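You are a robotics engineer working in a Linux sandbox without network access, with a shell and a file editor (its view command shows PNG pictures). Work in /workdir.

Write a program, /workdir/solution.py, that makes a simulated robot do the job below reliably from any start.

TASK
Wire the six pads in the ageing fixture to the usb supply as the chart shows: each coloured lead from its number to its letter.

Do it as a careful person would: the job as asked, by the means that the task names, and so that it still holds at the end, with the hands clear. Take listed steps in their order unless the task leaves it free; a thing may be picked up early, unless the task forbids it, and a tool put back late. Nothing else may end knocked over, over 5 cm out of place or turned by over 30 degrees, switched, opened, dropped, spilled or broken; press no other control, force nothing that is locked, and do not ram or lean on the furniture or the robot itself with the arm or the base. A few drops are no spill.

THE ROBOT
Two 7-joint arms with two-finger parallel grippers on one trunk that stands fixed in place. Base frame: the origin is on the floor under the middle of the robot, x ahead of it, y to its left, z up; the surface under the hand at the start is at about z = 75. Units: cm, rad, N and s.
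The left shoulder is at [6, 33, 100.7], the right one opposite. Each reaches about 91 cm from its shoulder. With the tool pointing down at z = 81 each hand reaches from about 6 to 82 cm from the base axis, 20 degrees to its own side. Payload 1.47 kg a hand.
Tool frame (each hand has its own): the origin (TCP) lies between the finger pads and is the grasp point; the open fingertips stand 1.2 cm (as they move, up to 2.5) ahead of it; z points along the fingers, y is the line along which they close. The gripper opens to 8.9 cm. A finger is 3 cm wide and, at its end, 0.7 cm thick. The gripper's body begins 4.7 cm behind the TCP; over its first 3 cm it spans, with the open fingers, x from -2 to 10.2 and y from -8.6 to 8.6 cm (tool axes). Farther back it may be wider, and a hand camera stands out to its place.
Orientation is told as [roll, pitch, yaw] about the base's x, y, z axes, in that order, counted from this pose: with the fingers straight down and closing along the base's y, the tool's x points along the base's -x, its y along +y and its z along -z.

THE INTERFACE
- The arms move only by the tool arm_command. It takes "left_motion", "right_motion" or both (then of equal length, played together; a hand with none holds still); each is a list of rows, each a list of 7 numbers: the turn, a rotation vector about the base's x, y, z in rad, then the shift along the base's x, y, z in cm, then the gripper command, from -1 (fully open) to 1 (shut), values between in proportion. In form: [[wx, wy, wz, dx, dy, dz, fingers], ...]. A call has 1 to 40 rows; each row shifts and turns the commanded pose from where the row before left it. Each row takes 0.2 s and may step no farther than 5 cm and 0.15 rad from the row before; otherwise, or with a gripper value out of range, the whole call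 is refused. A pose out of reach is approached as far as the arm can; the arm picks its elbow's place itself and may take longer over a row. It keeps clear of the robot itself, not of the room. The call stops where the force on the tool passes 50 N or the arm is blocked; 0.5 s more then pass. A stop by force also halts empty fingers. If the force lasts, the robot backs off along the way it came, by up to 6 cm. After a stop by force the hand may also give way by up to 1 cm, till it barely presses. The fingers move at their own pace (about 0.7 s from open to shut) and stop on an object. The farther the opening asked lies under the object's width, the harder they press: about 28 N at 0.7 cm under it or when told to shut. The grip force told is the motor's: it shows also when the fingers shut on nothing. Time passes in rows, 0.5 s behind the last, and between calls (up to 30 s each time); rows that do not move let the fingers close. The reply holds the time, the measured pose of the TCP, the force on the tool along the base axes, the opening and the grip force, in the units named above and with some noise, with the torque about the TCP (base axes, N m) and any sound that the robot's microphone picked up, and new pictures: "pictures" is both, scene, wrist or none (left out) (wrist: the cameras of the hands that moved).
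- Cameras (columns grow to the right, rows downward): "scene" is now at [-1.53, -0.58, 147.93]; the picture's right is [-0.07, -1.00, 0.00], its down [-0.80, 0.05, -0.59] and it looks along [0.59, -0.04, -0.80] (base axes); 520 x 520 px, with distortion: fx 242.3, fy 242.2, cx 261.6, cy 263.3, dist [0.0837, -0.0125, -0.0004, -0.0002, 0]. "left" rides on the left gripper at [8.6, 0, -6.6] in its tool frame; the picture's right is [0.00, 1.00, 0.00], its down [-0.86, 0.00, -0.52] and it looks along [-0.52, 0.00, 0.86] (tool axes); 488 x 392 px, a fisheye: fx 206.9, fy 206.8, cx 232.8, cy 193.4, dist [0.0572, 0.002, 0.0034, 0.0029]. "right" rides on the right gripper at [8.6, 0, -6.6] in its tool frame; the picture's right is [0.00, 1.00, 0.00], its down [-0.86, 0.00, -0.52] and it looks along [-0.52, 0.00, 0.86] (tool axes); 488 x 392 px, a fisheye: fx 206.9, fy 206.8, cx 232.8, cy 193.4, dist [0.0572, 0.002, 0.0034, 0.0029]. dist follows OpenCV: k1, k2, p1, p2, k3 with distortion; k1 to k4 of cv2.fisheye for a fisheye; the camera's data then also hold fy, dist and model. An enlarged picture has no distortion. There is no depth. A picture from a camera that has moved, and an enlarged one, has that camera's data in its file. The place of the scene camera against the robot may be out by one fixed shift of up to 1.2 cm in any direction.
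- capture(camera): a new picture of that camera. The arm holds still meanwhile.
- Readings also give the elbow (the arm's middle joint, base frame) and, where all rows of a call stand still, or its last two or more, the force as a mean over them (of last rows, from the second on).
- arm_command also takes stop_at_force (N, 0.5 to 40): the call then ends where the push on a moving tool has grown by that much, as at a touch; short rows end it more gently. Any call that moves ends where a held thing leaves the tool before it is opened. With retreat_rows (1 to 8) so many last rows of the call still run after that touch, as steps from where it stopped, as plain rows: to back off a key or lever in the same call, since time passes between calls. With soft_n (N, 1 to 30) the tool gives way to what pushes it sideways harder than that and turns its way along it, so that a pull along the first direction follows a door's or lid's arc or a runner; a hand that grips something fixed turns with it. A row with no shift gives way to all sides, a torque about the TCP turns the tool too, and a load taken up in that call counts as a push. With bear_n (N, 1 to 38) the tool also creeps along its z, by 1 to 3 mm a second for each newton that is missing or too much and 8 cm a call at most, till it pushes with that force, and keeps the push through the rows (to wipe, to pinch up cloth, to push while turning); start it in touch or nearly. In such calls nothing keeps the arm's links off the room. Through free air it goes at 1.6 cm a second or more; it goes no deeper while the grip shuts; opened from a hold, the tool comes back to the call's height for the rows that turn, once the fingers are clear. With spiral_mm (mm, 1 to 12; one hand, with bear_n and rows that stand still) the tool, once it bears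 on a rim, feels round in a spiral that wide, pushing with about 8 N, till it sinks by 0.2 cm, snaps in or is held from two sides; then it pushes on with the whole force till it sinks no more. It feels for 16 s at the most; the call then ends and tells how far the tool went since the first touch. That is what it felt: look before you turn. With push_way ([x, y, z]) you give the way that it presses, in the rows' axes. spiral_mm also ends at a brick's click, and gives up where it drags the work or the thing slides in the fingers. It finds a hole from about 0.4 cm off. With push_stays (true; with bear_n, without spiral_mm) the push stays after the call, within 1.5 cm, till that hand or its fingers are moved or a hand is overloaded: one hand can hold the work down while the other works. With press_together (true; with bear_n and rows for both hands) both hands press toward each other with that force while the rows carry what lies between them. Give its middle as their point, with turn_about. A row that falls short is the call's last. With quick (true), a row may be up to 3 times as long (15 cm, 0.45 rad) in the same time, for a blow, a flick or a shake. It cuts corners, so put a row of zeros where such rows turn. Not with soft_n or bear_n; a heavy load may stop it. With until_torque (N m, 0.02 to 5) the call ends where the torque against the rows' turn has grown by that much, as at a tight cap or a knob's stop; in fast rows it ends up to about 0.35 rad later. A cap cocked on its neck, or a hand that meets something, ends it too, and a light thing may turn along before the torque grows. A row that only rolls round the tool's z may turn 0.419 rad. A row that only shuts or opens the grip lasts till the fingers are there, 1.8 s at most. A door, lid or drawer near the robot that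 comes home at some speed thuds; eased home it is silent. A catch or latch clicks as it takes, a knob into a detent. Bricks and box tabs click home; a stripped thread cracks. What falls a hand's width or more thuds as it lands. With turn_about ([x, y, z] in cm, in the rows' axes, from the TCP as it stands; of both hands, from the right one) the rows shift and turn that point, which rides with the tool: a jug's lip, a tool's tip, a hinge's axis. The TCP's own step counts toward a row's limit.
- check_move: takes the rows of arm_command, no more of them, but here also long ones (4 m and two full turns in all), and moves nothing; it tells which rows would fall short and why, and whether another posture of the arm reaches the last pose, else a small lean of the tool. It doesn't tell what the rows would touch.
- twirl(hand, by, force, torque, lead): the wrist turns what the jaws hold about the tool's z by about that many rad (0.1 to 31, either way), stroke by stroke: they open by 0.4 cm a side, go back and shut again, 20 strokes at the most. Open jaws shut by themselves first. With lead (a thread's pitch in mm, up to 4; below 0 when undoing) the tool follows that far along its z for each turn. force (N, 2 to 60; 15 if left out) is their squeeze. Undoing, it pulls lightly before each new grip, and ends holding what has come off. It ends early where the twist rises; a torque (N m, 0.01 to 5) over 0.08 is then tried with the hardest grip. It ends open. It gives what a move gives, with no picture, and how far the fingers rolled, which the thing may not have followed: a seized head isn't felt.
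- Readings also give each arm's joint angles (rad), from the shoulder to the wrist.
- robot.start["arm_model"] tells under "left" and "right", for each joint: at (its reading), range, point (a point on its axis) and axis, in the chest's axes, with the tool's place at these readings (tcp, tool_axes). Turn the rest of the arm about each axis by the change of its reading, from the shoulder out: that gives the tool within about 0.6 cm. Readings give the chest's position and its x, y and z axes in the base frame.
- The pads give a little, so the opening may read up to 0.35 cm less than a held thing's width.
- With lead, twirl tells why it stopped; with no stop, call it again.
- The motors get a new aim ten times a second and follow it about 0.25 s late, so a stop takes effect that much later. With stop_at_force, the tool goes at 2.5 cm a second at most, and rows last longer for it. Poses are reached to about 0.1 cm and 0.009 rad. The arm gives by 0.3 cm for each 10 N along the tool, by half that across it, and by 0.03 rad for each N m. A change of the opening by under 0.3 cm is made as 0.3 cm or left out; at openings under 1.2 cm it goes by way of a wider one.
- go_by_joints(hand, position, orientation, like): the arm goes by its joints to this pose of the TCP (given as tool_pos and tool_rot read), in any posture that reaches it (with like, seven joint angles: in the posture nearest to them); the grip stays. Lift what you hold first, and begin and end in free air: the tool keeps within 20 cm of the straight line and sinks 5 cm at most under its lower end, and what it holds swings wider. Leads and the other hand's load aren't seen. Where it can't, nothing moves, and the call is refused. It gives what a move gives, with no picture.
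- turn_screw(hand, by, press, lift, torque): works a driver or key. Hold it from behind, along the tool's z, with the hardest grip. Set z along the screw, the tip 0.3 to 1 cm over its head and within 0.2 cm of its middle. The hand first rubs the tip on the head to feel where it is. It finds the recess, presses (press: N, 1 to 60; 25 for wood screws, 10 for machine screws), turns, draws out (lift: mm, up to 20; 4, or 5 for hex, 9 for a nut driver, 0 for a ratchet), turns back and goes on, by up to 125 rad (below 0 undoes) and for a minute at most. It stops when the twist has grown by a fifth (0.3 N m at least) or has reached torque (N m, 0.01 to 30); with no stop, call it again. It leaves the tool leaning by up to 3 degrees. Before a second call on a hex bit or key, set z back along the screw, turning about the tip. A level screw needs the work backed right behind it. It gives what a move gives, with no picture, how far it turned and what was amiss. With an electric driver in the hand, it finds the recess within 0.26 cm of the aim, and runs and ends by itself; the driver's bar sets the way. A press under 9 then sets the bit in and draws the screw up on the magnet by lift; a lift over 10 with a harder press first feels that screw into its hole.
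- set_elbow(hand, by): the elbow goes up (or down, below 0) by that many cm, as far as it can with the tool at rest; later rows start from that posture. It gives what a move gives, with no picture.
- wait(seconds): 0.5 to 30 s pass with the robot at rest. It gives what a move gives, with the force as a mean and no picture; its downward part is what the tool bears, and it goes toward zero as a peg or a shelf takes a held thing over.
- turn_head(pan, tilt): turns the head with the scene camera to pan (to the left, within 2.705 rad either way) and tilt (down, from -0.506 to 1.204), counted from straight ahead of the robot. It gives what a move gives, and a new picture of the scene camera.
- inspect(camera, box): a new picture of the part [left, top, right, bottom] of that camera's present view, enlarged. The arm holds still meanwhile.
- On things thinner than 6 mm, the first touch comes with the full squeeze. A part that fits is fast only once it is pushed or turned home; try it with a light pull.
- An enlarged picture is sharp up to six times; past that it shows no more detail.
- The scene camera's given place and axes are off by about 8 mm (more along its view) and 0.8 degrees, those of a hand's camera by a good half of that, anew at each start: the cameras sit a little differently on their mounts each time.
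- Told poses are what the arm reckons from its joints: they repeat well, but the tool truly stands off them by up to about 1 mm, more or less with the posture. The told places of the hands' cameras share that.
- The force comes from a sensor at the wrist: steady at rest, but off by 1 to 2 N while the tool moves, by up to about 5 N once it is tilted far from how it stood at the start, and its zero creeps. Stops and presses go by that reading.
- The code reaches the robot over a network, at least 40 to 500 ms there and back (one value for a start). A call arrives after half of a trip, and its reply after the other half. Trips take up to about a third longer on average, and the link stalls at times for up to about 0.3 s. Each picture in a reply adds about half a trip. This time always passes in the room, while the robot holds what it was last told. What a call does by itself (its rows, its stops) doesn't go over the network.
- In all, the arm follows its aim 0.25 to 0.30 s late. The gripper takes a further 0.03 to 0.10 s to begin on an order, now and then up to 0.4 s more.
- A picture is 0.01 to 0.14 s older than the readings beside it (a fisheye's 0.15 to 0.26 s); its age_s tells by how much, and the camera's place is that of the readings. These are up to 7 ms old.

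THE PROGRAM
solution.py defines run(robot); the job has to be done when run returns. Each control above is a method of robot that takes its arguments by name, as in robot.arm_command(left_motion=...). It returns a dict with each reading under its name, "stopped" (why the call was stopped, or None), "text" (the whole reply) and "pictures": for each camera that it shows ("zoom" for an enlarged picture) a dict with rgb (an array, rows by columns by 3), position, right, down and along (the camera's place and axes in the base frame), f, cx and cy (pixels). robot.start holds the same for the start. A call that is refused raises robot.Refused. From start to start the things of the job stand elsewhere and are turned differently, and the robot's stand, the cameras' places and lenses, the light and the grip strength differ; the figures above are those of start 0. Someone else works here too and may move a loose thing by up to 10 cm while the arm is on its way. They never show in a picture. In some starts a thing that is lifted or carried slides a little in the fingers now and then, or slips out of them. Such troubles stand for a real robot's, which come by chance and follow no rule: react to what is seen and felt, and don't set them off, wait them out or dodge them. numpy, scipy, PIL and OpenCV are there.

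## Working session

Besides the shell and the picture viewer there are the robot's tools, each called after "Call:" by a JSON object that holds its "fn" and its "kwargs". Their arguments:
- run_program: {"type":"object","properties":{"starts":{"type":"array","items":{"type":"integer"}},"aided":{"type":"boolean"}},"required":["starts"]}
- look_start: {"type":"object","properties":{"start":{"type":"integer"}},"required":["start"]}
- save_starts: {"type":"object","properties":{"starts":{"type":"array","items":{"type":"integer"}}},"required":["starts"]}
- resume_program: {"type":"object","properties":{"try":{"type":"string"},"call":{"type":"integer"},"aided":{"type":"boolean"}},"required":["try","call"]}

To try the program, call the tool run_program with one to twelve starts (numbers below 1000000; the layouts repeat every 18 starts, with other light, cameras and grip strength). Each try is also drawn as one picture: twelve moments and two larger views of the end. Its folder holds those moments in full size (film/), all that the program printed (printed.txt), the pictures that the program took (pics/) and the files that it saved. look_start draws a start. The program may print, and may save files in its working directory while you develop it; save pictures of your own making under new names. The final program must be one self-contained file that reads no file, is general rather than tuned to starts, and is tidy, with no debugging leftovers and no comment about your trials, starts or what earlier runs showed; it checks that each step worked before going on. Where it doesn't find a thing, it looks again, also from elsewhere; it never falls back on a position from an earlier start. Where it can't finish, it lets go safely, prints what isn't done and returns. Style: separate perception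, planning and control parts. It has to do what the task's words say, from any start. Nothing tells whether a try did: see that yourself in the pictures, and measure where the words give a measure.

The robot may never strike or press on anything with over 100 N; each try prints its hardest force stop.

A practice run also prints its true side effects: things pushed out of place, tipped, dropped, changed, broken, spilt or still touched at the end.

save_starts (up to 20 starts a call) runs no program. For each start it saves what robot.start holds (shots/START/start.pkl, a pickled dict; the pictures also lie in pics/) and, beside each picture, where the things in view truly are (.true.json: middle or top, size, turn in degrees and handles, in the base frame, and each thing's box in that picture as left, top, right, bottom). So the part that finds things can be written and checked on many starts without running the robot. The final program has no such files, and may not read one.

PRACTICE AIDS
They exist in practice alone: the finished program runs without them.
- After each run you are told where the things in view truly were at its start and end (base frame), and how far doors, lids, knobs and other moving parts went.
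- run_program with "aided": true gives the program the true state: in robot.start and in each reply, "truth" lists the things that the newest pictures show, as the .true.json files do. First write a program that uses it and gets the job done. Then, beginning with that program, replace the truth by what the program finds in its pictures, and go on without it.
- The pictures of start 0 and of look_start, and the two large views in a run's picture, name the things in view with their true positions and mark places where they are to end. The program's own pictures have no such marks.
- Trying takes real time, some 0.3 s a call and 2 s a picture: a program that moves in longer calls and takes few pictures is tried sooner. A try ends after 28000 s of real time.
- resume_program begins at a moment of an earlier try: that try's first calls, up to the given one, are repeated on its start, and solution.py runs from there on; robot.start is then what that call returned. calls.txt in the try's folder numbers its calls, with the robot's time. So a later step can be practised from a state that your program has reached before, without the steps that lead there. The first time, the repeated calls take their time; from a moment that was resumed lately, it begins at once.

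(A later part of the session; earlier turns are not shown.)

```bash
cd /workdir && cat src/25_calib.py src/30_plugs.py src/40_plan.py
```

```text
# =============================================================================
# Perception: where the cameras truly sit
# =============================================================================

def adjust(sightings, panels, errors, spread, free_panels):
    """Fits the cameras' errors (and the panels, if free) to the slots that were seen.

    sightings: (camera, picture, panel's index, {socket: pixel}); spread: how far
    off (rad, cm) a camera may be.  Returns the panels, the errors and the misfit in cm.
    """
    cameras = sorted({sighting[0] for sighting in sightings})
    known = np.array([[*panel.centre, panel.yaw] for panel in panels])

    def unpack(x):
        rows = known + free_panels * x[:known.size].reshape(known.shape)
        return ([Panel(row[:3], row[3]) for row in rows],
                {**errors, **dict(zip(cameras, x[known.size:].reshape(-1, 6)))})

    def misses(x):
        fitted, offsets = unpack(x)
        gaps = []
        for camera, picture, index, slots in sightings:
            view = View(picture, offsets[camera])
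            sights = fitted[index].sockets()[list(slots)] - view.position
            gaps.append(np.cross(sights, view.rays(list(slots.values()))))
        return np.concatenate(gaps)

    def residuals(x):
        fitted, offsets = unpack(x)
        priors = [offsets[camera] / np.repeat(spread, 3) for camera in cameras]
        heights = [(panel.centre[2] - TABLE_Z - SOCKET_HEIGHT) / 0.02 for panel in fitted]
        return np.concatenate([misses(x).ravel() / 0.04, *priors, heights, x[:known.size] / 3])

    start = np.concatenate([np.zeros(known.size), *(errors[camera] for camera in cameras)])
    x = least_squares(residuals, start, loss="soft_l1", f_scale=2.0, x_scale="jac").x
    return (*unpack(x), float(np.median(np.linalg.norm(misses(x), axis=1))))


# =============================================================================
# Perception: the leads on the table
# =============================================================================

@dataclass
class Plug:
    """A loose plug: the middle of its body and the way its tip points."""
    colour: str
    kind: Kind
    centre: np.ndarray
    yaw: float
    score: float = 0.0

    def parts(self):
        """Body, tip and sleeve, each as (middle along the plug, length, width, height)."""
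        k = self.kind
        return ((0.0, k.length, k.width, k.height),
                ((k.length + k.tip_length) / 2, k.tip_length, k.tip_width, k.tip_height),
                (-k.length / 2 - k.sleeve, 2 * k.sleeve, 1.2 * CORD, 1.2 * CORD))


def ramp(values, middle, width):
    return np.clip((values - middle) / width + 0.5, 0, 1)


def is_mat(hue, saturation):
    return (hue > 140) & (hue < 200) & (saturation > 0.35)


def levelled(view):
    """The picture, with its exposure evened out by the green mat."""
    rgb = view.rgb.astype(np.float32) / 255
    hue, saturation, value = cv2.split(cv2.cvtColor(rgb, cv2.COLOR_RGB2HSV))
    mat = is_mat(hue, saturation) & (value > 0.15)
    return rgb * np.float32(0.6 / np.percentile(value[mat], 60) if mat.any() else 1)


def colour_shares(rgb):
    """How far each pixel shows each lead's colour, bare metal and the mat."""
    hue, saturation, value = cv2.split(cv2.cvtColor(rgb, cv2.COLOR_RGB2HSV))
    lit, strong = ramp(saturation * value, 0.085, 0.04), ramp(saturation, 0.36, 0.16)
    bands = {"red": (-40, 12), "orange": (12, 36), "yellow": (36, 110), "mat": (110, 203), "blue": (203, 320)}
    hue = (hue + 40) % 360 - 40
    shares = {name: lit * strong * ((hue >= low) & (hue < high)) for name, (low, high) in bands.items()}
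    neutral = 1 - lit * strong
    shares["white"] = neutral * ramp(value, 0.55, 0.15)
    shares["black"] = neutral * (1 - ramp(value, 0.38, 0.1))
    shares["metal"] = neutral - shares["white"] - shares["black"]
    return shares


class TableMap:
    """The table from above, out of pictures taken from one place; rows run along x."""

    def __init__(self, views, panels, centre, size, step):
        self.eye, self.step = views[0].position, step
        level = np.array([centre[0], centre[1], TABLE_Z + WIDE.height / 2])
        self.points = patch(level, across(0.0), heading(0.0), size[1], size[0], step)
        rgb = np.zeros(self.points.shape, np.float32)
        seen = np.zeros(rgb.shape[:2], bool)
        for view in views:
            inside = view.shows(self.points)
            rgb[inside] = view.sample(self.points, levelled(view))[inside]
            seen |= inside
        self.rgb = rgb
        shares = colour_shares(rgb)
        disc = np.ones((int(4.5 / step) | 1,) * 2, np.uint8)
        table = cv2.morphologyEx(np.uint8(shares["mat"] > 0.5), cv2.MORPH_CLOSE, disc) > 0
        self.table = table & seen & np.all([panel.distance(self.points) > 0.3 for panel in panels], 0)
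        self.shares = {name: np.float32(share * self.table) for name, share in shares.items()}

    def at(self, image, points):
        """An image laid out like the map, at the points."""
        cells = (np.asarray(points)[..., :2] - self.points[0, 0, :2]) / self.step
        return ndimage.map_coordinates(image, np.moveaxis(cells, -1, 0), order=1)

    def window(self, centre, radius):
        low, high = ((centre[:2] + side * radius - self.points[0, 0, :2]) / self.step for side in (-1, 1))
        return tuple(slice(max(int(a), 0), max(int(b) + 1, 0)) for a, b in zip(low, high))

    def outlines(self, plug, points, margin=0.0):
        """How far each of the plug's parts hides the points from the eye."""
        axes = np.array([heading(plug.yaw), across(plug.yaw)])
        sight = plug.centre - self.eye
        slope = np.append(axes @ sight / -sight[2], 0.0)
        normal = np.array([-slope[1], slope[0]]) / (np.linalg.norm(slope) + 1e-9)
        u, v = np.moveaxis((points - plug.centre) @ axes.T, -1, 0)
        found = []
        for middle, length, width, height in plug.parts():
            outside = np.maximum.reduce([
                np.abs(u - middle) - (length + height * abs(slope[0])) / 2,
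                np.abs(v) - (width + height * abs(slope[1])) / 2,
                np.abs((u - middle) * normal[0] + v * normal[1]) - np.abs(normal) @ [length, width] / 2])
            found.append(np.float32(1 - ramp(outside, margin, 2 * self.step)))
        return found[0], found[1] * (1 - found[0]), found[2] * (1 - found[0])

    def evidence(self, colour, where):
        """How much each cell of a window speaks for a plug's body, tip and sleeve."""
        own, mat = self.shares[colour][where], self.shares["mat"][where] + ~self.table[where]
        neutral = sum(self.shares[name][where] for name in ("white", "black", "metal"))
        if colour in ("white", "black"):
            return own - mat, 0.6 * (neutral - mat) - 0.3 * own, 1.5 * own - mat
        return own - mat - 0.5 * neutral, 0.6 * (neutral - mat) - 0.3 * own, 1.5 * own - mat

    def fit_plug(self, colour, kind, near):
        """The plug of that colour and kind that best fits the map near a point."""
        where = self.window(near, 4.6)
        points, evidence = self.points[where], self.evidence(colour, where)
        skip = max(int(0.15 / self.step), 1)
        coarse = [np.ascontiguousarray(layer[::skip, ::skip], np.float32) for layer in evidence]
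        grid = patch(near, across(0.0), heading(0.0), 6.2, 6.2, self.step * skip)
        if np.any(np.less(coarse[0].shape, grid.shape[:2])):
            return Plug(colour, kind, near, 0.0)
        guesses = []
        for yaw in np.radians(np.arange(0, 360, 10)):
            masks = self.outlines(Plug(colour, kind, near, yaw), grid)
            scores = sum(cv2.matchTemplate(layer, mask, cv2.TM_CCORR) for layer, mask in zip(coarse, masks))
            row, column = np.unravel_index(scores.argmax(), scores.shape)
            guesses.append((scores.max(), *(points[row * skip, column * skip] + near - grid[0, 0])[:2], yaw))
        guess = np.array(max(guesses)[1:])

        def posed(x, score=0.0):
            return Plug(colour, kind, np.array([x[0], x[1], TABLE_Z + kind.height / 2]), wrap(x[2]), score)

        close = sum(self.outlines(posed(guess), points, 0.5)) > 0
        points, evidence = points[close], [layer[close] for layer in evidence]

        def misfit(x):
            return -sum(mask @ layer for mask, layer in zip(self.outlines(posed(x), points), evidence)) * self.step ** 2

        result = minimize(misfit, guess, method="Nelder-Mead", options={
            "initial_simplex": np.vstack([guess, guess + 0.08 * np.eye(3)]), "xatol": 0.005, "fatol": 0.01})
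        return posed(result.x, -result.fun)

    def plugs(self, colour, kinds):
        """The loose plugs of a colour, one of each kind at the most."""
        thick = cv2.GaussianBlur(self.shares[colour], (0, 0), 0.55 / self.step)
        spots = []
        while len(spots) < len(kinds) + 2 and thick.max() > 0.45:
            near = self.points[np.unravel_index(thick.argmax(), thick.shape)]
            spots.append([self.fit_plug(colour, kind, near) for kind in kinds])
            where = self.window(near, 5.0)
            taken = self.outlines(max(spots[-1], key=lambda plug: plug.score), self.points[where], 0.5)[0]
            thick[where] *= (taken == 0) & (np.linalg.norm(self.points[where] - near, axis=-1) > 1.0)
        options = [[None] + [spot[i] for spot in spots if spot[i].score > 0.5 * kind.length * kind.width]
                   for i, kind in enumerate(kinds)]
        choices = [[plug for plug in choice if plug] for choice in product(*options)]
        return max((plugs for plugs in choices
                    if all(np.linalg.norm(a.centre - b.centre) > 1.2 for a, b in combinations(plugs, 2))),
                   key=lambda plugs: sum(plug.score for plug in plugs))

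    def trace_cord(self, plug, length=12.0):
        """Points along the plug's cord, half a cm apart, each with the heading toward the plug."""
        share = cv2.GaussianBlur(self.shares[plug.colour], (0, 0), 0.12 / self.step)
        point = plug.centre - (plug.kind.length / 2 + plug.kind.sleeve) * heading(plug.yaw)
        yaw, turns, path = plug.yaw, np.linspace(-0.5, 0.5, 21), []
        for _ in range(int(2 * length)):
            ways = np.array([heading(yaw + turn) for turn in turns])
            support = self.at(share, point - ways[:, None] * np.linspace(0.3, 1.5, 7)[:, None]).mean(1)
            best = np.argmax(support - 0.1 * np.abs(turns))
            if support[best] < 0.35:
                break
            point, yaw = point - 0.5 * ways[best], yaw + turns[best]
            path.append((point, yaw))
        return path


class Surroundings:
    """What lies on and round a plug and would be in the fingers' way."""

    def __init__(self, table, plug):
        self.table, self.plug = table, plug
        self.cord = table.trace_cord(plug)
        where = table.window(plug.centre, 17.0)
        points = table.points[where]
        own = sum(table.outlines(plug, points, 0.2))
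        for point, _ in self.cord:
            near = table.window(point, 1.0)
            own[tuple(slice(a.start - b.start, a.stop - b.start) for a, b in zip(near, where))] += (
                np.linalg.norm(table.points[near][..., :2] - point[:2], axis=-1) < 0.45)
        self.clutter = np.float32(1 - table.shares["mat"])
        self.clutter[where] *= own < 0.5
        disc = cv2.getStructuringElement(cv2.MORPH_ELLIPSE, (int(0.75 / table.step) | 1,) * 2)
        self.bulk = cv2.morphologyEx(self.clutter, cv2.MORPH_OPEN, disc)
        self.cover = np.zeros_like(self.clutter)
        body = table.outlines(plug, points, -0.2)[0]
        self.cover[where] = body * sum(table.shares[name][where] for name in COLOURS if name != plug.colour)

    def is_crossed(self):
        """Whether another cord lies on the plug or right by its tip."""
        plug, kind = self.plug, self.plug.kind
        end = plug.centre + (kind.length / 2 + kind.tip_length / 2) * heading(plug.yaw)
        return (self.areas(plug.centre, plug.yaw, kind.length, kind.width)[2] > 0.1
                or self.areas(end, plug.yaw, kind.tip_length, kind.width + 1.5)[0] > 0.25)

    def areas(self, centre, yaw, length, width):
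        """The cm^2 of cords, of thicker things, and of cords on top of the plug, in a rectangle."""
        points = patch(centre, heading(yaw), across(yaw), length, width, 0.1)
        return [0.01 * self.table.at(layer, points).sum() for layer in (self.clutter, self.bulk, self.cover)]


# =============================================================================
# Planning
# =============================================================================

REACH = (30.0, 70.0)       # of the wrist from the shoulder, seen from above
LEAD_SPAN = 40.0           # how far a plug may be laid from its seated twin
CARRY_Z = 84.0
OVERHANG = 0.45            # of a plug's body past the fingers, in the best grip
ROOM = 6.6                 # from a box, for an upright grip on a plug that lies along it


@dataclass(frozen=True)
class Pose:
    """A place of the TCP; yaw counts on past a full turn, as the wrist winds."""
    position: np.ndarray
    yaw: float
    pitch: float = 0.0
    roll: float = 0.0

    def vector(self):
        return np.array([*self.position, self.roll, self.pitch, self.yaw])

    def axes(self):
        return tool_axes(self.roll, self.pitch, self.yaw)

    def shifted(self, shift):
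        return replace(self, position=self.position + shift)

    def withdrawn(self, distance):
        return self.shifted(-distance * self.axes()[:, 2])

    def offset(self, points):
        """How far points lie ahead of this pose, to its left and over it."""
        return (points - self.position) @ np.array([heading(self.yaw), across(self.yaw), UP]).T


@dataclass
class Grip:
    """A way to take hold of a lead; a direct grip is fit for pushing the plug home."""
    plug: Plug
    hand: str
    pose: Pose
    width: float
    direct: bool
    escape: np.ndarray
    cost: float
    entry: np.ndarray = None


@dataclass
class Sweep:
    """A push along the table with the shut fingers."""
    plug: Plug
    hand: str
    pose: Pose
    way: np.ndarray
    cost: float


def bearing(hand, position):
    """The heading from a hand's shoulder to a position."""
    return np.arctan2(position[1] - 33.0 * SIDE[hand], position[0] - 6.0)


def wound(hand, position, yaw):
    """The yaw, give or take full turns, that lies in the wrist's range."""
    first = bearing(hand, position) - 0.15 * SIDE[hand]
    return first + SIDE[hand] * (SIDE[hand] * (yaw - first) % (2 * np.pi))


def in_reach(hand, pose):
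    spans = [np.hypot(x - 6.0, y - 33.0 * SIDE[hand]) for x, y, _ in (pose.position, pose.withdrawn(25.0).position)]
    return REACH[0] < min(spans) and max(spans) < REACH[1]


def gripper_hull():
    """Points on the nearly shut gripper and its camera, in the tool frame."""
    heights = np.arange(0, 14, 0.2)
    widths = np.interp(heights, [0, 1.8, 1.9, 4.5, 6.0, 6.4, 6.85, 7.2], [1.6, 1.75, 2.25, 2.65, 3.7, 4.35, 5.5, 6.1])
    return np.array([(x, side * min(width, 3.0 if x > 3 else width), FINGERTIP - height)
                     for height, width in zip(heights, widths) for side in (-1, 0, 1)
                     for x in ((-1.5, 0, 1.5) if height < 7.2 else (-2.0, 2.5, 5.4) if height < 8.4 else (-2.0, 2.5, 10.2))])


HULL = gripper_hull()


class Bench:
    """The two boxes, the socket for each plug, and which plugs are seated."""

    def __init__(self, panels, wiring):
        self.panels, self.wiring, self.seated = panels, wiring, set()
        self.forward = heading(panels[0].yaw)

    def socket(self, colour, kind):
        panel = self.panels[kind is SMALL]
        return Pose(panel.sockets()[self.wiring[colour, kind]], panel.yaw)

    def seating_pose(self, plug):
        """About where the TCP stands when the plug goes into its socket."""
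        socket = self.socket(plug.colour, plug.kind)
        return socket.shifted(2.3 * UP - 1.5 * heading(socket.yaw))

    def loose_kinds(self, colour):
        return [kind for kind in (WIDE, SMALL) if (colour, kind) not in self.seated]

    def gap(self, point):
        return min(panel.distance(point) for panel in self.panels)

    def clears_plugs(self, pose):
        """Whether the gripper keeps off the seated plugs."""
        points = pose.position + HULL @ pose.axes().T
        return not any((np.abs(self.socket(*end).offset(points) + [2, 0, 0]) < [2, 1.0, 0.7]).all(1).any()
                       for end in self.seated)

    def is_clear(self, pose, margin=0.2):
        """Whether the gripper keeps off the boxes, the seated plugs and what stands behind the faces."""
        points = pose.position + HULL @ pose.axes().T
        for panel in self.panels:
            low = points[:, 2] < TABLE_Z + BOX_HEIGHT + margin / 4
            behind = (points - panel.centre) @ heading(panel.yaw) > 3.0
            if np.any((panel.distance(points) < margin) & (low | behind)):
                return False
        return self.clears_plugs(pose)

    def shade(self, plug, other):
        """How much the plug and its cord, once seated, would be in the way to another (0 to 1)."""
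        ahead, aside, _ = self.socket(plug.colour, plug.kind).offset(other.centre)
        return float((0.8 * ramp(ahead, -7.5, 2) + 0.2 * ramp(ahead, -14, 6)) * (1 - ramp(abs(aside), 5, 2)))


def opening_for(width):
    return max(width + 0.65, 1.3)


def holding_pose(hand, point, yaw, opening, lean, height):
    """The pose that has the point between the fingertips, the lower one at a height over the table."""
    axis = tool_axes(lean, 0.0, yaw)[:, 2]
    z = TABLE_Z + height + FINGERTIP * np.cos(lean) + (opening / 2 + FINGER_THICKNESS) * abs(np.sin(lean))
    position = point + axis * (z - point[2]) / axis[2]
    return Pose(position, wound(hand, position, yaw), 0.0, lean)


def holds(around):
    """The places along a lead where it may be gripped: (point, yaw, width, overhang, cost)."""
    plug, kind = around.plug, around.plug.kind
    for overhang in (OVERHANG, 0.8, 1.15, 1.5, 1.85, -0.1, -0.7, -1.3, -1.9):
        point = plug.centre + (kind.length / 2 - overhang - FINGER_WIDTH / 2) * heading(plug.yaw) + 0.1 * UP
        cords, bulk, cover = around.areas(point, plug.yaw, FINGER_WIDTH + 0.4, kind.width + 2.0)
        yield point, plug.yaw, kind.width, overhang, abs(overhang - OVERHANG) + 0.4 * cords + 6 * bulk + 3 * cover
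    for (front, _), (point, _), (back, _) in zip(around.cord[1:], around.cord[3:], around.cord[5:]):
        yaw = np.arctan2(*(front - back)[1::-1])
        cords, bulk, _ = around.areas(point, yaw, FINGER_WIDTH + 0.4, CORD + 2.2)
        overhang = np.linalg.norm(point - plug.centre)
        yield point, yaw, CORD, overhang, 4 + 0.2 * overhang + 4 * cords + 10 * bulk


def plan_grip(around, bench, hands, failures, seat=True):
    """The best grip on a plug, or None; without seat it is only to be moved."""
    plug, grips = around.plug, []
    for (point, yaw, width, overhang, cost), hand, flip in product(holds(around), hands, (0.0, np.pi)):
        on_body = width > CORD
        for lean in (0.0, 0.09, -0.09, 0.17, -0.17) if on_body else (0.0,):
            height = 0.15 if on_body and not lean else 0.0
            pose = holding_pose(hand, point, yaw + flip, opening_for(width), lean, height)
            if bench.is_clear(pose):
                break
        else:
            continue
        direct = (seat and not flip and OVERHANG <= overhang <= plug.kind.length - 1.3
                  and in_reach(hand, bench.seating_pose(plug)))
        slide = 6.0 if not on_body else 2.5 * around.is_crossed()
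        escape = (-slide if overhang > 0 else slide) * heading(plug.yaw)
        if not (in_reach(hand, pose.shifted(escape)) and bench.is_clear(pose.shifted(escape + 0.3 * UP))):
            escape = np.zeros(3)
        if in_reach(hand, pose) and (on_body or escape.any()):
            tried = sum(np.linalg.norm(failed.position - pose.position) < 1.0 for failed in failures)
            cost += 5 * (not direct) + 0.5 * bool(flip) + 4 * abs(lean) + 0.1 * abs(pose.yaw) + 3 * tried
            grips.append(Grip(plug, hand, pose, width, direct, escape, cost))
    return min(grips, key=lambda grip: grip.cost, default=None)


def plan_entry(around, grip, bench):
    """Where, from the grip's pose, the fingers come down so that no other cord gets between them."""
    forward, aside, options = heading(grip.pose.yaw), across(grip.pose.yaw), []
    over = grip.plug.kind.height * UP
    for entry in (np.zeros(3), *(side * way + rise for side in (-1, 1) for way, rise in (
            (2.2 * forward, 0.4 * UP), (3.6 * forward, 0.4 * UP), (1.6 * aside, over), (3.0 * aside, over)))):
        pose = grip.pose.shifted(entry)
        if not entry.any() or in_reach(grip.hand, pose) and bench.is_clear(pose):
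            cords, bulk, _ = around.areas(pose.withdrawn(-2.2).position + 0.3 * forward, pose.yaw,
                                          FINGER_WIDTH + 0.8, grip.width + 2.0)
            options.append((cords + 5 * bulk + 0.08 * np.linalg.norm(entry) + 0.15 * entry.any(), entry))
    return min(options, key=lambda option: option[0])[1]


def plan_sweep(plug, bench, failures):
    """A sweep that brings a plug out from close by a box, or None."""
    sweeps = []
    for back, hand, side in product((0.3, 1.5, 3.0), SIDE, (-1, 1)):
        point = plug.centre * [1, 1, 0] - back * heading(plug.yaw) + TABLE_Z * UP
        gap = bench.gap(point)
        start = max(gap - 2.6, 0.85)
        pose = holding_pose(hand, point + (gap - start) * bench.forward, bench.panels[0].yaw + side * np.pi / 2,
                            0.0, -0.5 * side, 0.0)
        if in_reach(hand, pose) and bench.clears_plugs(pose):
            tried = sum(np.linalg.norm(failed.position - pose.position) < 0.7 for failed in failures)
            cost = 0.3 * back + 0.1 * abs(pose.yaw) + 3 * tried
            sweeps.append(Sweep(plug, hand, pose, (start - ROOM + 1.2) * bench.forward, cost))
    return min(sweeps, key=lambda sweep: sweep.cost, default=None)


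def plan_next(table, plugs, bench, failures):
    """The grip or sweep to go for next: near the boxes first, and a lead that is half done."""
    def shade(plug):
        return sum(bench.shade(plug, other) for other in plugs if other is not plug)

    def grip_on(plug, in_the_way):
        return plan_grip(Surroundings(table, plug), bench, SIDE, failures, not in_the_way or shade(plug) < 0.6)

    options = []
    for plug in plugs:
        gap = bench.gap(plug.centre)
        action = grip_on(plug, gap < ROOM)
        if gap < ROOM and (action is None or action.width == CORD):
            action = plan_sweep(plug, bench, failures) or action
        if isinstance(action, Sweep):
            ahead = [other for other in plugs
                     if other is not plug and np.linalg.norm(other.centre - plug.centre - action.way) < 4.0]
            action = ahead and grip_on(ahead[0], True) or action
        if action is None:
            continue
        cost = action.cost + 0.5 * gap - 8 * (gap < ROOM) + 6 * len(bench.loose_kinds(plug.colour))
        if isinstance(action, Grip) and action.direct:
            socket = bench.socket(action.plug.colour, action.plug.kind)
            cost += 16 * shade(action.plug) + sum(
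                0.4 * max(np.linalg.norm(twin.centre - socket.position) - 26, 0)
                for twin in plugs if twin is not action.plug and twin.colour == action.plug.colour)
        options.append((cost, action))
    return min(options, key=lambda option: option[0], default=(0, None))[1]


def look_pose(grip, bench):
    """A pose from which the hand's camera looks steeply down on the plug."""
    centre = grip.plug.centre * [1, 1, 0] + (TABLE_Z + 11.8) * UP
    for ahead, back in ((4, 0), (2, 0), (0, 0), (2, 3), (0, 3), (0, 6)):
        pose = Pose(centre + ahead * heading(grip.pose.yaw) - back * bench.forward, grip.pose.yaw)
        if in_reach(grip.hand, pose) and bench.is_clear(pose, 0.8):
            return pose
    return grip.pose.withdrawn(9.0)


def plan_laying(grip, table, bench):
    """The pose that lays the gripped plug, unturned, on a free spot from which it can go to its socket."""
    plug, options = grip.plug, []
    target, twin = bench.seating_pose(plug), (plug.colour, SMALL if plug.kind is WIDE else WIDE)
    clutter = cv2.GaussianBlur(np.float32(1 - table.shares["mat"]), (0, 0), 0.6 / table.step)
    footprint = patch(-0.7 * heading(plug.yaw), heading(plug.yaw), across(plug.yaw), 8.0, 5.0, 0.5)
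    inside = ndimage.distance_transform_edt(np.pad(table.table, 1))[1:-1, 1:-1] * table.step
    hands = [hand for hand in SIDE if in_reach(hand, target)]
    for spot in patch(plug.centre, heading(0.0), across(0.0), 61, 61, 1.0).reshape(-1, 3):
        shift = spot - plug.centre
        if (np.linalg.norm(shift) < 5 or table.at(inside, spot[None])[0] < 7 or bench.gap(spot) < ROOM + 3
                or twin in bench.seated and np.linalg.norm(spot - bench.socket(*twin).position) > LEAD_SPAN):
            continue
        cost = (30 * table.at(clutter, spot + footprint).mean() + 0.1 * np.linalg.norm(shift)
                + 0.1 * max(-shift @ heading(plug.yaw), 0) + 0.05 * np.linalg.norm(spot - target.position))
        options.append((cost, spot))
    for _, spot in sorted(options, key=lambda option: option[0]):
        point = spot + (grip.pose.position - plug.centre) @ heading(plug.yaw) * heading(plug.yaw)
        pose = holding_pose(grip.hand, point, grip.pose.yaw, 0.0, 0.0, 0.0)
        if (abs(pose.yaw - grip.pose.yaw) < 1 and in_reach(grip.hand, pose) and bench.is_clear(pose, 1.0)
                and any(all(in_reach(hand, pose.shifted([0, y, 0])) for y in (-4, 4)) for hand in hands)):
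            return pose
    return grip.pose


def carry_path(start, goal, bench):
    """Poses at carrying height from start to over the goal; the turn is made well off the boxes."""
    def raised(pose, distance):
        position = pose.position * [1, 1, 0] + CARRY_Z * UP
        beyond = (position - bench.panels[0].centre) @ bench.forward + distance
        return Pose(position - max(beyond, 0) * bench.forward, pose.yaw)

    distance = 11.0 if abs(start.yaw - goal.yaw) > 2.2 else 7.0
    return [raised(start, distance), raised(goal, distance), raised(goal, 0.0)]
```

```bash
cd /workdir && cat src/50_control.py src/60_survey.py src/70_job.py
```

```text
# =============================================================================
# Control
# =============================================================================

STIFFNESS = np.array([[25.0, 0.0, -9.5], [0.0, 13.0, 0.0], [-9.5, 0.0, 17.0]])   # N/cm: outward, sideways, up


class Rig:
    """The robot with its last readings and the errors of its cameras."""

    def __init__(self, robot):
        self.robot = robot
        self.readings = dict(robot.start)
        self.errors = {camera: np.zeros(6) for camera in ("scene", "left", "right")}
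        self.sounds = []
        self.lenses = dict(robot.start["pictures"])
        self.arms = {hand: Arm(self, hand) for hand in SIDE}

    def call(self, control, **arguments):
        reply = getattr(self.robot, control)(**arguments)
        self.readings.update(reply)
        self.sounds += re.findall(r"heard: (.*)", reply["text"])
        if re.findall(r"heard: (?!snap)", reply["text"]) or reply.get("stopped") and not arguments.get("stop_at_force"): log('  !!', reply.get('time'), control, re.findall(r"heard: (.*)", reply["text"]), reply.get("stopped")) #DBG
        return reply

    def heard(self, sound):
        """Whether that sound came since it was last asked about."""
        others = [other for other in self.sounds if sound not in other]
        came, self.sounds = len(others) < len(self.sounds), others
        return came

    def capture(self, camera):
        return View(self.call("capture", camera=camera)["pictures"][camera], self.errors[camera])

    def wide_view(self, camera):
        """The camera as it stands now, without a new picture."""
        lens = self.lenses[camera]
        if camera in self.arms:
            pose = self.arms[camera].pose
            right, down, along = np.array([[0, 1, 0], [-0.855, 0, -0.518], [-0.518, 0, 0.855]]) @ pose.axes().T
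            lens = {**lens, "right": right, "down": down, "along": along,
                    "position": pose.position + pose.axes() @ CAMERA_MOUNT}
        return View(lens, self.errors[camera])

    def enlarge(self, camera, points):
        """An enlarged picture that takes in the points."""
        wide = self.wide_view(camera)
        pixels = wide.project(np.reshape(points, (-1, 3)))
        size = np.array(wide.rgb.shape[1::-1])
        half = np.clip(np.ptp(pixels, axis=0).max() / 2, size.max() / 13, size.min() / 2 - 1)
        middle = np.clip((pixels.min(0) + pixels.max(0)) / 2, half, size - 1 - half)
        box = [int(v) for v in (*(middle - half), *(middle + half))]
        return View(self.call("inspect", camera=camera, box=box)["pictures"]["zoom"], self.errors[camera])


class Arm:
    """Moves one hand through poses and works its fingers."""

    REST_JOINTS = (0.6, -1.12, -0.75, 2.3, -0.67, 1.77, -2.78)

    def __init__(self, rig, hand):
        self.rig, self.hand = rig, hand
        self.fingers = -1.0
        self.rest = Pose(np.array([28.0, 52.0 * SIDE[hand], 105.0]), 0.3 * SIDE[hand])

    def reading(self, name):
        return np.array(self.rig.readings[f"{self.hand}_{name}"], float)

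    @property
    def pose(self):
        position, (roll, pitch, yaw) = self.reading("tool_pos"), self.reading("tool_rot")
        about = bearing(self.hand, position) + SIDE[self.hand] * (np.pi + self.reading("joint angles")[6])
        return Pose(position, about + wrap(yaw - about), pitch, roll)

    def rows(self, poses, step):
        """Rows from the present pose through the given ones."""
        rows, last = [], self.pose
        for pose in poses:
            start, change = last.vector(), pose.vector() - last.vector()
            count = int(max(np.linalg.norm(change[:3]) / step, np.abs(change[3:]).sum() / 0.145)) + 1
            for i in range(count):
                before, after = (tool_axes(*(start + change * k / count)[3:]) for k in (i, i + 1))
                turn = Rotation.from_matrix(after @ before.T).as_rotvec()
                rows.append([*turn.tolist(), *(change[:3] / count).tolist(), self.fingers])
            last = pose
        return rows

    def still(self, count):
        return [[0.0] * 6 + [self.fingers]] * count

    def play(self, rows, **options):
        """Plays rows, up to the first stop; returns the last reply."""
        for first in range(0, len(rows), 40):
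            reply = self.rig.call("arm_command", **{f"{self.hand}_motion": rows[first:first + 40]}, **options)
            if reply["stopped"]:
                break
        return reply

    def move(self, *poses, step=4.5, settle=0, **options):
        """Goes through the poses; tells whether the hand got to the last one."""
        reply = self.play(self.rows(poses, step) + self.still(settle), **options)
        miss = self.pose.vector() - poses[-1].vector()
        return not reply["stopped"] and np.linalg.norm(miss[:3]) < 0.6 and np.abs(miss[3:]).max() < 0.05

    def settle(self, pose):
        """Goes to a pose close by, as exactly as the arm can."""
        for _ in range(4):
            self.move(pose, step=1.0, settle=1)
            if np.abs(self.pose.position - pose.position).max() < 0.05:
                break

    def feel(self, way, force, step=0.1):
        """Creeps along a way till the push has grown by the force; tells whether it did."""
        count = int(np.linalg.norm(way) / step) + 1
        rows = [[0.0, 0.0, 0.0, *(way / count).tolist(), self.fingers]] * count
        return bool(self.play(rows + self.still(1), stop_at_force=force)["stopped"])

    def press(self, force, shift=0.0):
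        """Shifts the arm's aim, and further by as much as adds that force against something firm."""
        yaw = bearing(self.hand, self.pose.position)
        axes = np.array([heading(yaw), across(yaw), UP])
        shift = shift + np.linalg.solve(STIFFNESS, axes @ force) @ axes
        count = int(np.linalg.norm(shift) / 0.35) + 1
        self.play([[0.0, 0.0, 0.0, *(shift / count).tolist(), self.fingers]] * count + self.still(2))

    def rock(self, turn, point):
        """Turns the tool a little about a point, which is given in the tool frame."""
        rows = [[*(turn / 5).tolist(), 0.0, 0.0, 0.0, self.fingers]] * 5
        self.play(rows + self.still(2), turn_about=(self.pose.axes() @ point).tolist())

    @property
    def force(self):
        return self.reading("wrist_force")

    @property
    def opening(self):
        return float(self.reading("gripper_width"))

    def set_opening(self, width):
        """Sets the opening that the next rows ask for."""
        self.fingers = float(np.clip(1 - 2 * width / FULL_OPENING, -1, 1))

    def grip(self, width):
        self.set_opening(width)
        self.play(self.still(1))

    def park(self):
        """Takes the hand to its place of rest, with the elbow out and the wrist unwound."""
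        pose = self.pose
        if pose.position[2] < 100 or abs(pose.yaw) < np.pi:
            if np.linalg.norm(pose.position - self.rest.position) > 1:
                self.move(replace(pose, position=pose.position * [1, 1, 0] + max(pose.position[2], 88) * UP), self.rest)
        if np.abs(self.reading("joint angles") - self.REST_JOINTS).max() > 0.6:
            self.rig.call("go_by_joints", hand=self.hand, position=self.rest.position.tolist(),
                          orientation=[0.0, 0.0, self.rest.yaw], like=list(self.REST_JOINTS))


class Unfinished(Exception):
    """The job can't go on."""


def box_corners(centre, size):
    return np.array([centre + np.array(size) * [x, y, z] / 2 for x in (-1, 1) for y in (-1, 1) for z in (-1, 1)])


def survey_panels(rig):
    """Finds the supply and the fixture with the head camera; also gives its close views of them."""
    for x, y in ((68, -5), (58, 5), (76, -15), (62, 20), (62, -30), (50, -5)):
        wide = rig.enlarge("scene", box_corners(np.array([x, y, 82.0]), (30, 90, 14)))
        panels = find_panels(wide)
        if len(panels) == 2:
            return panels, wide
    raise Unfinished("the supply and the fixture were not found")


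def survey_chart(rig, panels, wide):
    """For each colour and kind of plug, the index of its socket."""
    middle = (panels[0].centre + panels[1].centre) / 2
    for attempt in range(6):
        views = [rig.enlarge("scene", box_corners(panel.centre, (4, 30, 8))) for panel in panels]
        bars = find_bars(wide.rgb)
        if bars is not None:
            ends = wide.position + 100 * wide.rays(bars.reshape(-1, 2))
            close = rig.enlarge("scene", ends.mean(0) + (ends - ends.mean(0)) * (2.1 + 0.15 * attempt))
            chart = read_chart(close.rgb)
            if chart:
                orders = [match_signs([signs[k] for signs in chart.values()], read_labels(views[k], panels[k]))
                          for k in (0, 1)]
                if all(order is not None for order in orders):
                    return {(colour, kind): int(index) for kind, order in zip((WIDE, SMALL), orders)
                            for colour, index in zip(chart, order)}, views
        wide = rig.enlarge("scene", box_corners(middle + [20, 0, 15], (20, 60 + 10 * attempt, 30)))
    raise Unfinished("the chart could not be read")


def calibration_poses(hand, panel):
    """Poses from which a hand's camera sees a panel from different sides."""
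    side = SIDE[hand]
    for back, aside, up, yaw, pitch, roll in ((11, 2, 10, 0.15, -0.35, 0.0), (7, -5, 6, 0.15, 0.0, 0.0),
                                             (8, 0, 8, 0.5, -0.1, -0.4), (9, -3, 8, 0.3, -0.1, 0.4),
                                             (10, 0, 7, 0.9, 0.0, 0.0), (13, 4, 8, 1.6, 0.0, 0.0)):
        position = panel.centre - back * heading(panel.yaw) + side * aside * across(panel.yaw) + up * UP
        yield Pose(position, panel.yaw + side * yaw, pitch, side * roll)


def calibrate(rig, panels, head_views):
    """Measures the panels with the hands' cameras, and each camera's error by them."""
    def sight(index, panel, reach):
        found = [(hand, picture, index, find_slots(View(picture, rig.errors[hand]), panel, reach))
                 for hand, picture in shots]
        return [sighting for sighting in found if len(sighting[3]) >= 2]

    head_sightings = [("scene", view.picture, index, find_slots(view, panels[index], 1.0))
                      for index, view in enumerate(head_views)]
    spacing = np.linalg.norm(panels[0].centre - panels[1].centre)
    panels, shots = list(panels), []
    for hand, arm in rig.arms.items():
        own = max((0, 1), key=lambda index: panels[index].centre[1] * SIDE[hand])
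        views = []
        for pose in calibration_poses(hand, panels[own]):
            arm.move(pose, settle=1)
            views.append(rig.capture(hand))
        arm.park()
        panels[own] = find_again(views[0], panels[own])
        shots += [(hand, view.picture) for view in views]
    for reach in (1.8, 0.8, 0.5):
        if reach == 0.5:
            panels = [max(panel.with_neighbours(), key=lambda row: sum(len(s[3]) for s in sight(0, row, reach)))
                      for panel in panels]
        sightings = sight(0, panels[0], reach) + sight(1, panels[1], reach)
        panels, rig.errors, misfit = adjust(sightings, panels, rig.errors, (0.015, 0.7), True)
    log([len(s[3]) for s in sightings], [[*p.centre.round(2).tolist(), round(p.yaw, 3)] for p in panels], '%.3f' % misfit, spacing) #DBG
    if misfit > 0.1 or abs(np.linalg.norm(panels[0].centre - panels[1].centre) - spacing) > 2.0:
        raise Unfinished("the sockets could not be measured")
    _, rig.errors, misfit = adjust(head_sightings, panels, rig.errors, (0.015, 0.9), False)
    log([len(s[3]) for s in head_sightings], {k: v.round(4).tolist() for k, v in rig.errors.items()}, misfit) #DBG
    return panels


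class Seating:
    """Pushes a held plug into its socket by feel; tip is where its end is in the tool frame."""

    SEARCH = ((0, 0), (0, 0.22), (-0.15, 0), (0.15, 0), (0, -0.22), (-0.15, 0.22), (0.15, 0.22), (0, 0.45),
              (-0.15, -0.22), (0.15, -0.22), (0, -0.45), (-0.15, 0.45), (0.15, 0.45), (0, 0.7))

    def __init__(self, arm, kind, tip, socket):
        self.arm, self.kind, self.tip, self.socket = arm, kind, tip, socket
        self.forward = heading(socket.yaw)
        self.rest = arm.force

    def place(self):
        """How deep in the slot the plug's end is, how far to its left and over it."""
        pose = self.arm.pose
        return self.socket.offset(pose.position + pose.axes() @ self.tip)

    def aimed(self, before, aside=0.0, up=0.0):
        """The pose that has the plug's end this far before the slot, beside it and over it."""
        socket = self.socket
        return socket.shifted(-before * self.forward + aside * across(socket.yaw) + (up + 0.03) * UP
                              - socket.axes() @ self.tip)

    def bear(self, push, shift=0.0):
        """Makes the load on the plug a straight push of this size."""
        self.arm.press(push * self.forward + self.arm.force - self.rest, shift)
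        log('  bear', push, self.place().round(2), (self.arm.force - self.rest).round(1), self.arm.reading('wrist_torque'), self.arm.opening, self.arm.rig.sounds) #DBG

    def touch_face(self):
        """Finds how far the plug stands out of the fingers, by a touch over the slot."""
        arm = self.arm
        if not arm.move(self.aimed(1.2, 0, 1.0), step=0.5, stop_at_force=5.0):
            return False
        touched = arm.feel(2.8 * self.forward, 2.5, step=0.15)
        slid = self.place()[0]
        log('  touch %.2f' % slid, touched) #DBG
        self.tip = self.tip + [slid, 0, 0]
        arm.move(arm.pose.shifted(-0.3 * self.forward))
        return touched and slid > -1.0 and -self.tip[0] > FINGER_WIDTH / 2 + self.kind.tip_length

    def push_home(self):
        """Pushes harder step by step, rocking the plug if it binds; tells whether it snapped in."""
        arm = self.arm
        for push, rock in ((14, 0), (17, 0), (19, 0), (20, 0), (20, -0.1), (21, 0.18), (22, -0.26), (24, 0)):
            if arm.rig.heard("snap"):
                return True
            if self.place()[0] > self.kind.tip_length + 0.3:
                return False
            if rock:
                arm.rock(rock * across(self.socket.yaw), self.tip)
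            self.bear(push)
        return arm.rig.heard("snap")

    def holds_fast(self):
        """Tries the plug with a light pull."""
        depth = self.place()[0]
        self.bear(-2.5)
        return self.place()[0] > depth - 0.2

    def run(self):
        """Tells whether the plug is seated; if not, it is held clear of the socket."""
        arm, jams = self.arm, 0
        if not self.touch_face():
            return False
        arm.rig.heard("snap")
        for aside, up in self.SEARCH:
            arm.settle(self.aimed(0.3, aside, up))
            self.rest = arm.force
            log('  probe', aside, up, self.place().round(2)) #DBG
            self.bear(10, -self.place()[0] * self.forward)
            entered = self.place()[0] > 0.09
            if entered and self.push_home() and self.holds_fast():
                return True
            if entered or (aside, up) == (0, 0.45): arm.rig.enlarge(arm.hand, box_corners(self.socket.position - 1.5 * self.forward, (5, 3, 2))) #DBG
            arm.press(arm.force - self.rest, -(self.place()[0] + 0.3) * self.forward)
            jams += entered
            if arm.opening < 0.5 or jams == 2 or entered and not self.touch_face():
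                break
        return False


class Job:
    """Wires the leads one plug at a time, looking at the table anew before each."""

    def __init__(self, rig, bench):
        self.rig, self.bench = rig, bench
        self.failures = []
        self.topples = 0

    def overview(self):
        panels = self.bench.panels
        middle = (panels[0].centre + panels[1].centre) / 2 * [1, 1, 0] + [-17, 0, TABLE_Z]
        views = [self.rig.enlarge("scene", box_corners(middle + [0, y, 0], (38, 48, 0))) for y in (-23, 23)]
        for colour, kind in list(self.bench.seated):
            if any(self.bench.wiring[colour, kind] in find_slots(view, panels[kind is SMALL], 0.5) for view in views):
                log('  OUT', colour, kind.name) #DBG
                self.bench.seated.remove((colour, kind))
        return TableMap(views, panels, middle, (42, 110), 0.08)

    def look_closely(self, arm, grip):
        """The grip, planned anew from the hand's own picture; None if the plug isn't there."""
        arm.set_opening(opening_for(grip.width))
        pose = look_pose(grip, self.bench)
        if not arm.move(pose.shifted([-4, 0, 3]), pose, settle=1):
            return None
        near = grip.plug.centre
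        view = self.rig.enlarge(arm.hand, box_corners(near - 2 * heading(grip.plug.yaw), (13, 13, 0)))
        table = TableMap([view], self.bench.panels, near, (26, 26), 0.05)
        fits = [table.fit_plug(grip.plug.colour, kind, near) for kind in self.bench.loose_kinds(grip.plug.colour)]
        plug = max(fits, key=lambda plug: plug.score)
        log('  close', [describe(p) for p in fits]) #DBG
        if plug.score < 0.5 * plug.kind.length * plug.kind.width:
            return None
        around = Surroundings(table, plug)
        grip = plan_grip(around, self.bench, [arm.hand], self.failures, grip.direct)
        return grip and replace(grip, entry=plan_entry(around, grip, self.bench))

    def take(self, arm, grip):
        """Lowers the fingers round the lead and shuts them; tells whether they hold what they should."""
        pose, opening = grip.pose, opening_for(grip.width)
        arm.set_opening(opening)
        landing = pose.shifted(grip.entry)
        if not arm.move(landing.withdrawn(6.0), landing.withdrawn(2.5), step=3.0):
            return False
        if grip.entry.any():
            over = pose.shifted(grip.entry[2] * UP)
            if not arm.move(landing, over, step=0.3, stop_at_force=5.0):
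                show(arm, '  entry failed') #DBG
                return False
            arm.settle(over)
        else:
            arm.settle(pose.withdrawn(1.3))
        onto_table = grip.width == CORD or pose.roll != 0
        arm.feel(pose.withdrawn(-0.15 * onto_table).position - arm.pose.position, 2.5, step=0.2)
        show(arm, '  down %.2f' % (arm.pose.position[2] - pose.position[2])) #DBG
        if arm.pose.position[2] > pose.position[2] + 0.33:
            return False
        arm.grip(0.0)
        show(arm, '  grip') #DBG
        if arm.opening > grip.width + 0.16 and not onto_table:
            arm.grip(opening + 0.3)
            arm.settle(pose.withdrawn(0.25))
            arm.grip(0.0)
            show(arm, '  high') #DBG
        return abs(arm.opening - grip.width) < 0.16

    def let_go(self, arm):
        if arm.fingers > 0:
            arm.grip(max(arm.opening + 0.7, 1.3))
        arm.move(arm.pose.withdrawn(5.0), step=1.5)

    def carry(self, arm, poses, width):
        """Carries the held lead through the poses, giving way to a snag; tells whether it got there."""
        arrived = arm.move(*poses, step=0.5, stop_at_force=5.0)
        show(arm, '  carried') #DBG
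        return arrived and abs(arm.opening - width) < 0.2

    def lay_down(self, arm, grip, table):
        """Lays the held plug on a free spot."""
        goal = plan_laying(grip, table, self.bench)
        log('  lay', goal.vector().round(1)) #DBG
        if not self.carry(arm, carry_path(arm.pose, goal, self.bench), grip.width):
            goal = replace(arm.pose, position=arm.pose.position * [1, 1, 0] + goal.position[2] * UP)
        arm.move(goal.shifted(1.0 * UP), step=0.5, stop_at_force=3.0)
        arm.feel((goal.position[2] - arm.pose.position[2]) * UP, 2.5, step=0.2)
        show(arm, '  laid') #DBG

    def topple(self, arm, plug):
        """Tips over a plug that stands on its edge between the fingers, to each side in turn."""
        self.topples += 1
        arm.grip(plug.kind.height + 2.4)
        pose = arm.pose
        pose = pose.shifted((TABLE_Z + FINGERTIP + plug.kind.height + 0.15 - pose.position[2]) * UP)
        way = (-1) ** self.topples * 2.4 * across(pose.yaw)
        arm.settle(pose)
        if self.bench.is_clear(pose.shifted(way)):
            arm.move(pose.shifted(way), step=0.2, stop_at_force=6.0)
        show(arm, '  toppled') #DBG

    def sweep(self, arm, sweep):
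        """Brings the shut fingertips straight down behind a plug and draws it out from the box."""
        arm.set_opening(0.0)
        if not arm.move(sweep.pose.withdrawn(12.0), sweep.pose.withdrawn(4.0).shifted(2.5 * UP)):
            return
        arm.move(sweep.pose.shifted(2.0 * UP), step=0.4, stop_at_force=4.0)
        arm.settle(sweep.pose.shifted(1.3 * UP))
        arm.feel(-1.5 * UP, 2.5, step=0.2)
        show(arm, '  down %.2f' % (arm.pose.position[2] - sweep.pose.position[2])) #DBG
        if arm.pose.position[2] < sweep.pose.position[2] + 0.6:
            arm.move(arm.pose.shifted(sweep.way), step=0.3, stop_at_force=8.0)
            show(arm, '  swept') #DBG
            arm.move(arm.pose.shifted(0.6 * self.bench.forward))
        arm.move(arm.pose.shifted(2.0 * UP), arm.pose.withdrawn(8.0), step=1.5)

    def seat(self, arm, grip, taken):
        """Carries the held plug to its socket and pushes it home; tells whether it is seated."""
        plug, kind = grip.plug, grip.plug.kind
        tip = (plug.centre - taken.position) @ taken.axes() * [1, 0, 1] - [kind.length / 2 + kind.tip_length, 0, 0]
        seating = Seating(arm, kind, tip, self.bench.socket(plug.colour, kind))
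        if self.carry(arm, carry_path(arm.pose, seating.aimed(1.2), self.bench), grip.width) and seating.run():
            self.bench.seated.add((plug.colour, kind))
            panel = self.bench.panels[kind is SMALL]
            panel.centre = panel.centre + 0.6 * seating.place()[1] * across(panel.yaw)
            return True
        return False

    def handle(self, arm, grip, table):
        """Takes a plug and seats it, or else moves it to where that will be easier."""
        if self.take(arm, grip):
            taken = arm.pose
            freed = taken.withdrawn(0.3).shifted(grip.escape + 0.15 * np.linalg.norm(grip.escape) * UP)
            if grip.width == CORD:
                self.carry(arm, [taken.withdrawn(0.3), freed, taken.shifted(grip.escape)], CORD)
            else:
                lifted = self.carry(arm, [taken.withdrawn(0.3), freed, freed.withdrawn(CARRY_Z - freed.position[2])], grip.width)
                if not (lifted and grip.direct and self.seat(arm, grip, taken)) and arm.opening > 0.5:
                    self.lay_down(arm, grip, table)
        elif arm.fingers > 0 and grip.width > CORD and abs(arm.opening - grip.plug.kind.height) < 0.2:
            self.topple(arm, grip.plug)
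        self.let_go(arm)

    def run(self):
        bench = self.bench
        for _ in range(40):
            if len(bench.seated) == len(bench.wiring):
                break
            if self.rig.readings['time'] > TIME_CAP: break #DBG
            table = self.overview()
            plugs = [plug for colour in COLOURS if bench.loose_kinds(colour)
                     for plug in table.plugs(colour, bench.loose_kinds(colour))]
            action = plan_next(table, plugs, bench, self.failures)
            if action is None:
                raise Unfinished("no plug to take")
            log('%.0f' % self.rig.readings['time'], 'seated', len(bench.seated), 'seen', len(plugs), describe(action), self.rig.sounds) #DBG
            arm = self.rig.arms[action.hand]
            if isinstance(action, Sweep):
                self.sweep(arm, action)
            else:
                grip = self.look_closely(arm, action)
                if grip:
                    log('  plan', describe(grip)) #DBG
                    self.handle(arm, grip, table)
                    action = grip
            self.failures.append(action.pose)
            arm.park()
        self.overview() #DBG


def run(robot):
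    rig = Rig(robot)
    for arm in rig.arms.values():
        arm.park()
    panels, wide = survey_panels(rig)
    wiring, views = survey_chart(rig, panels, wide)
    job = Job(rig, Bench(calibrate(rig, panels, views), wiring))
    try:
        job.run()
    except Unfinished as trouble:
        print(trouble)
    finish(job) #DBG
```

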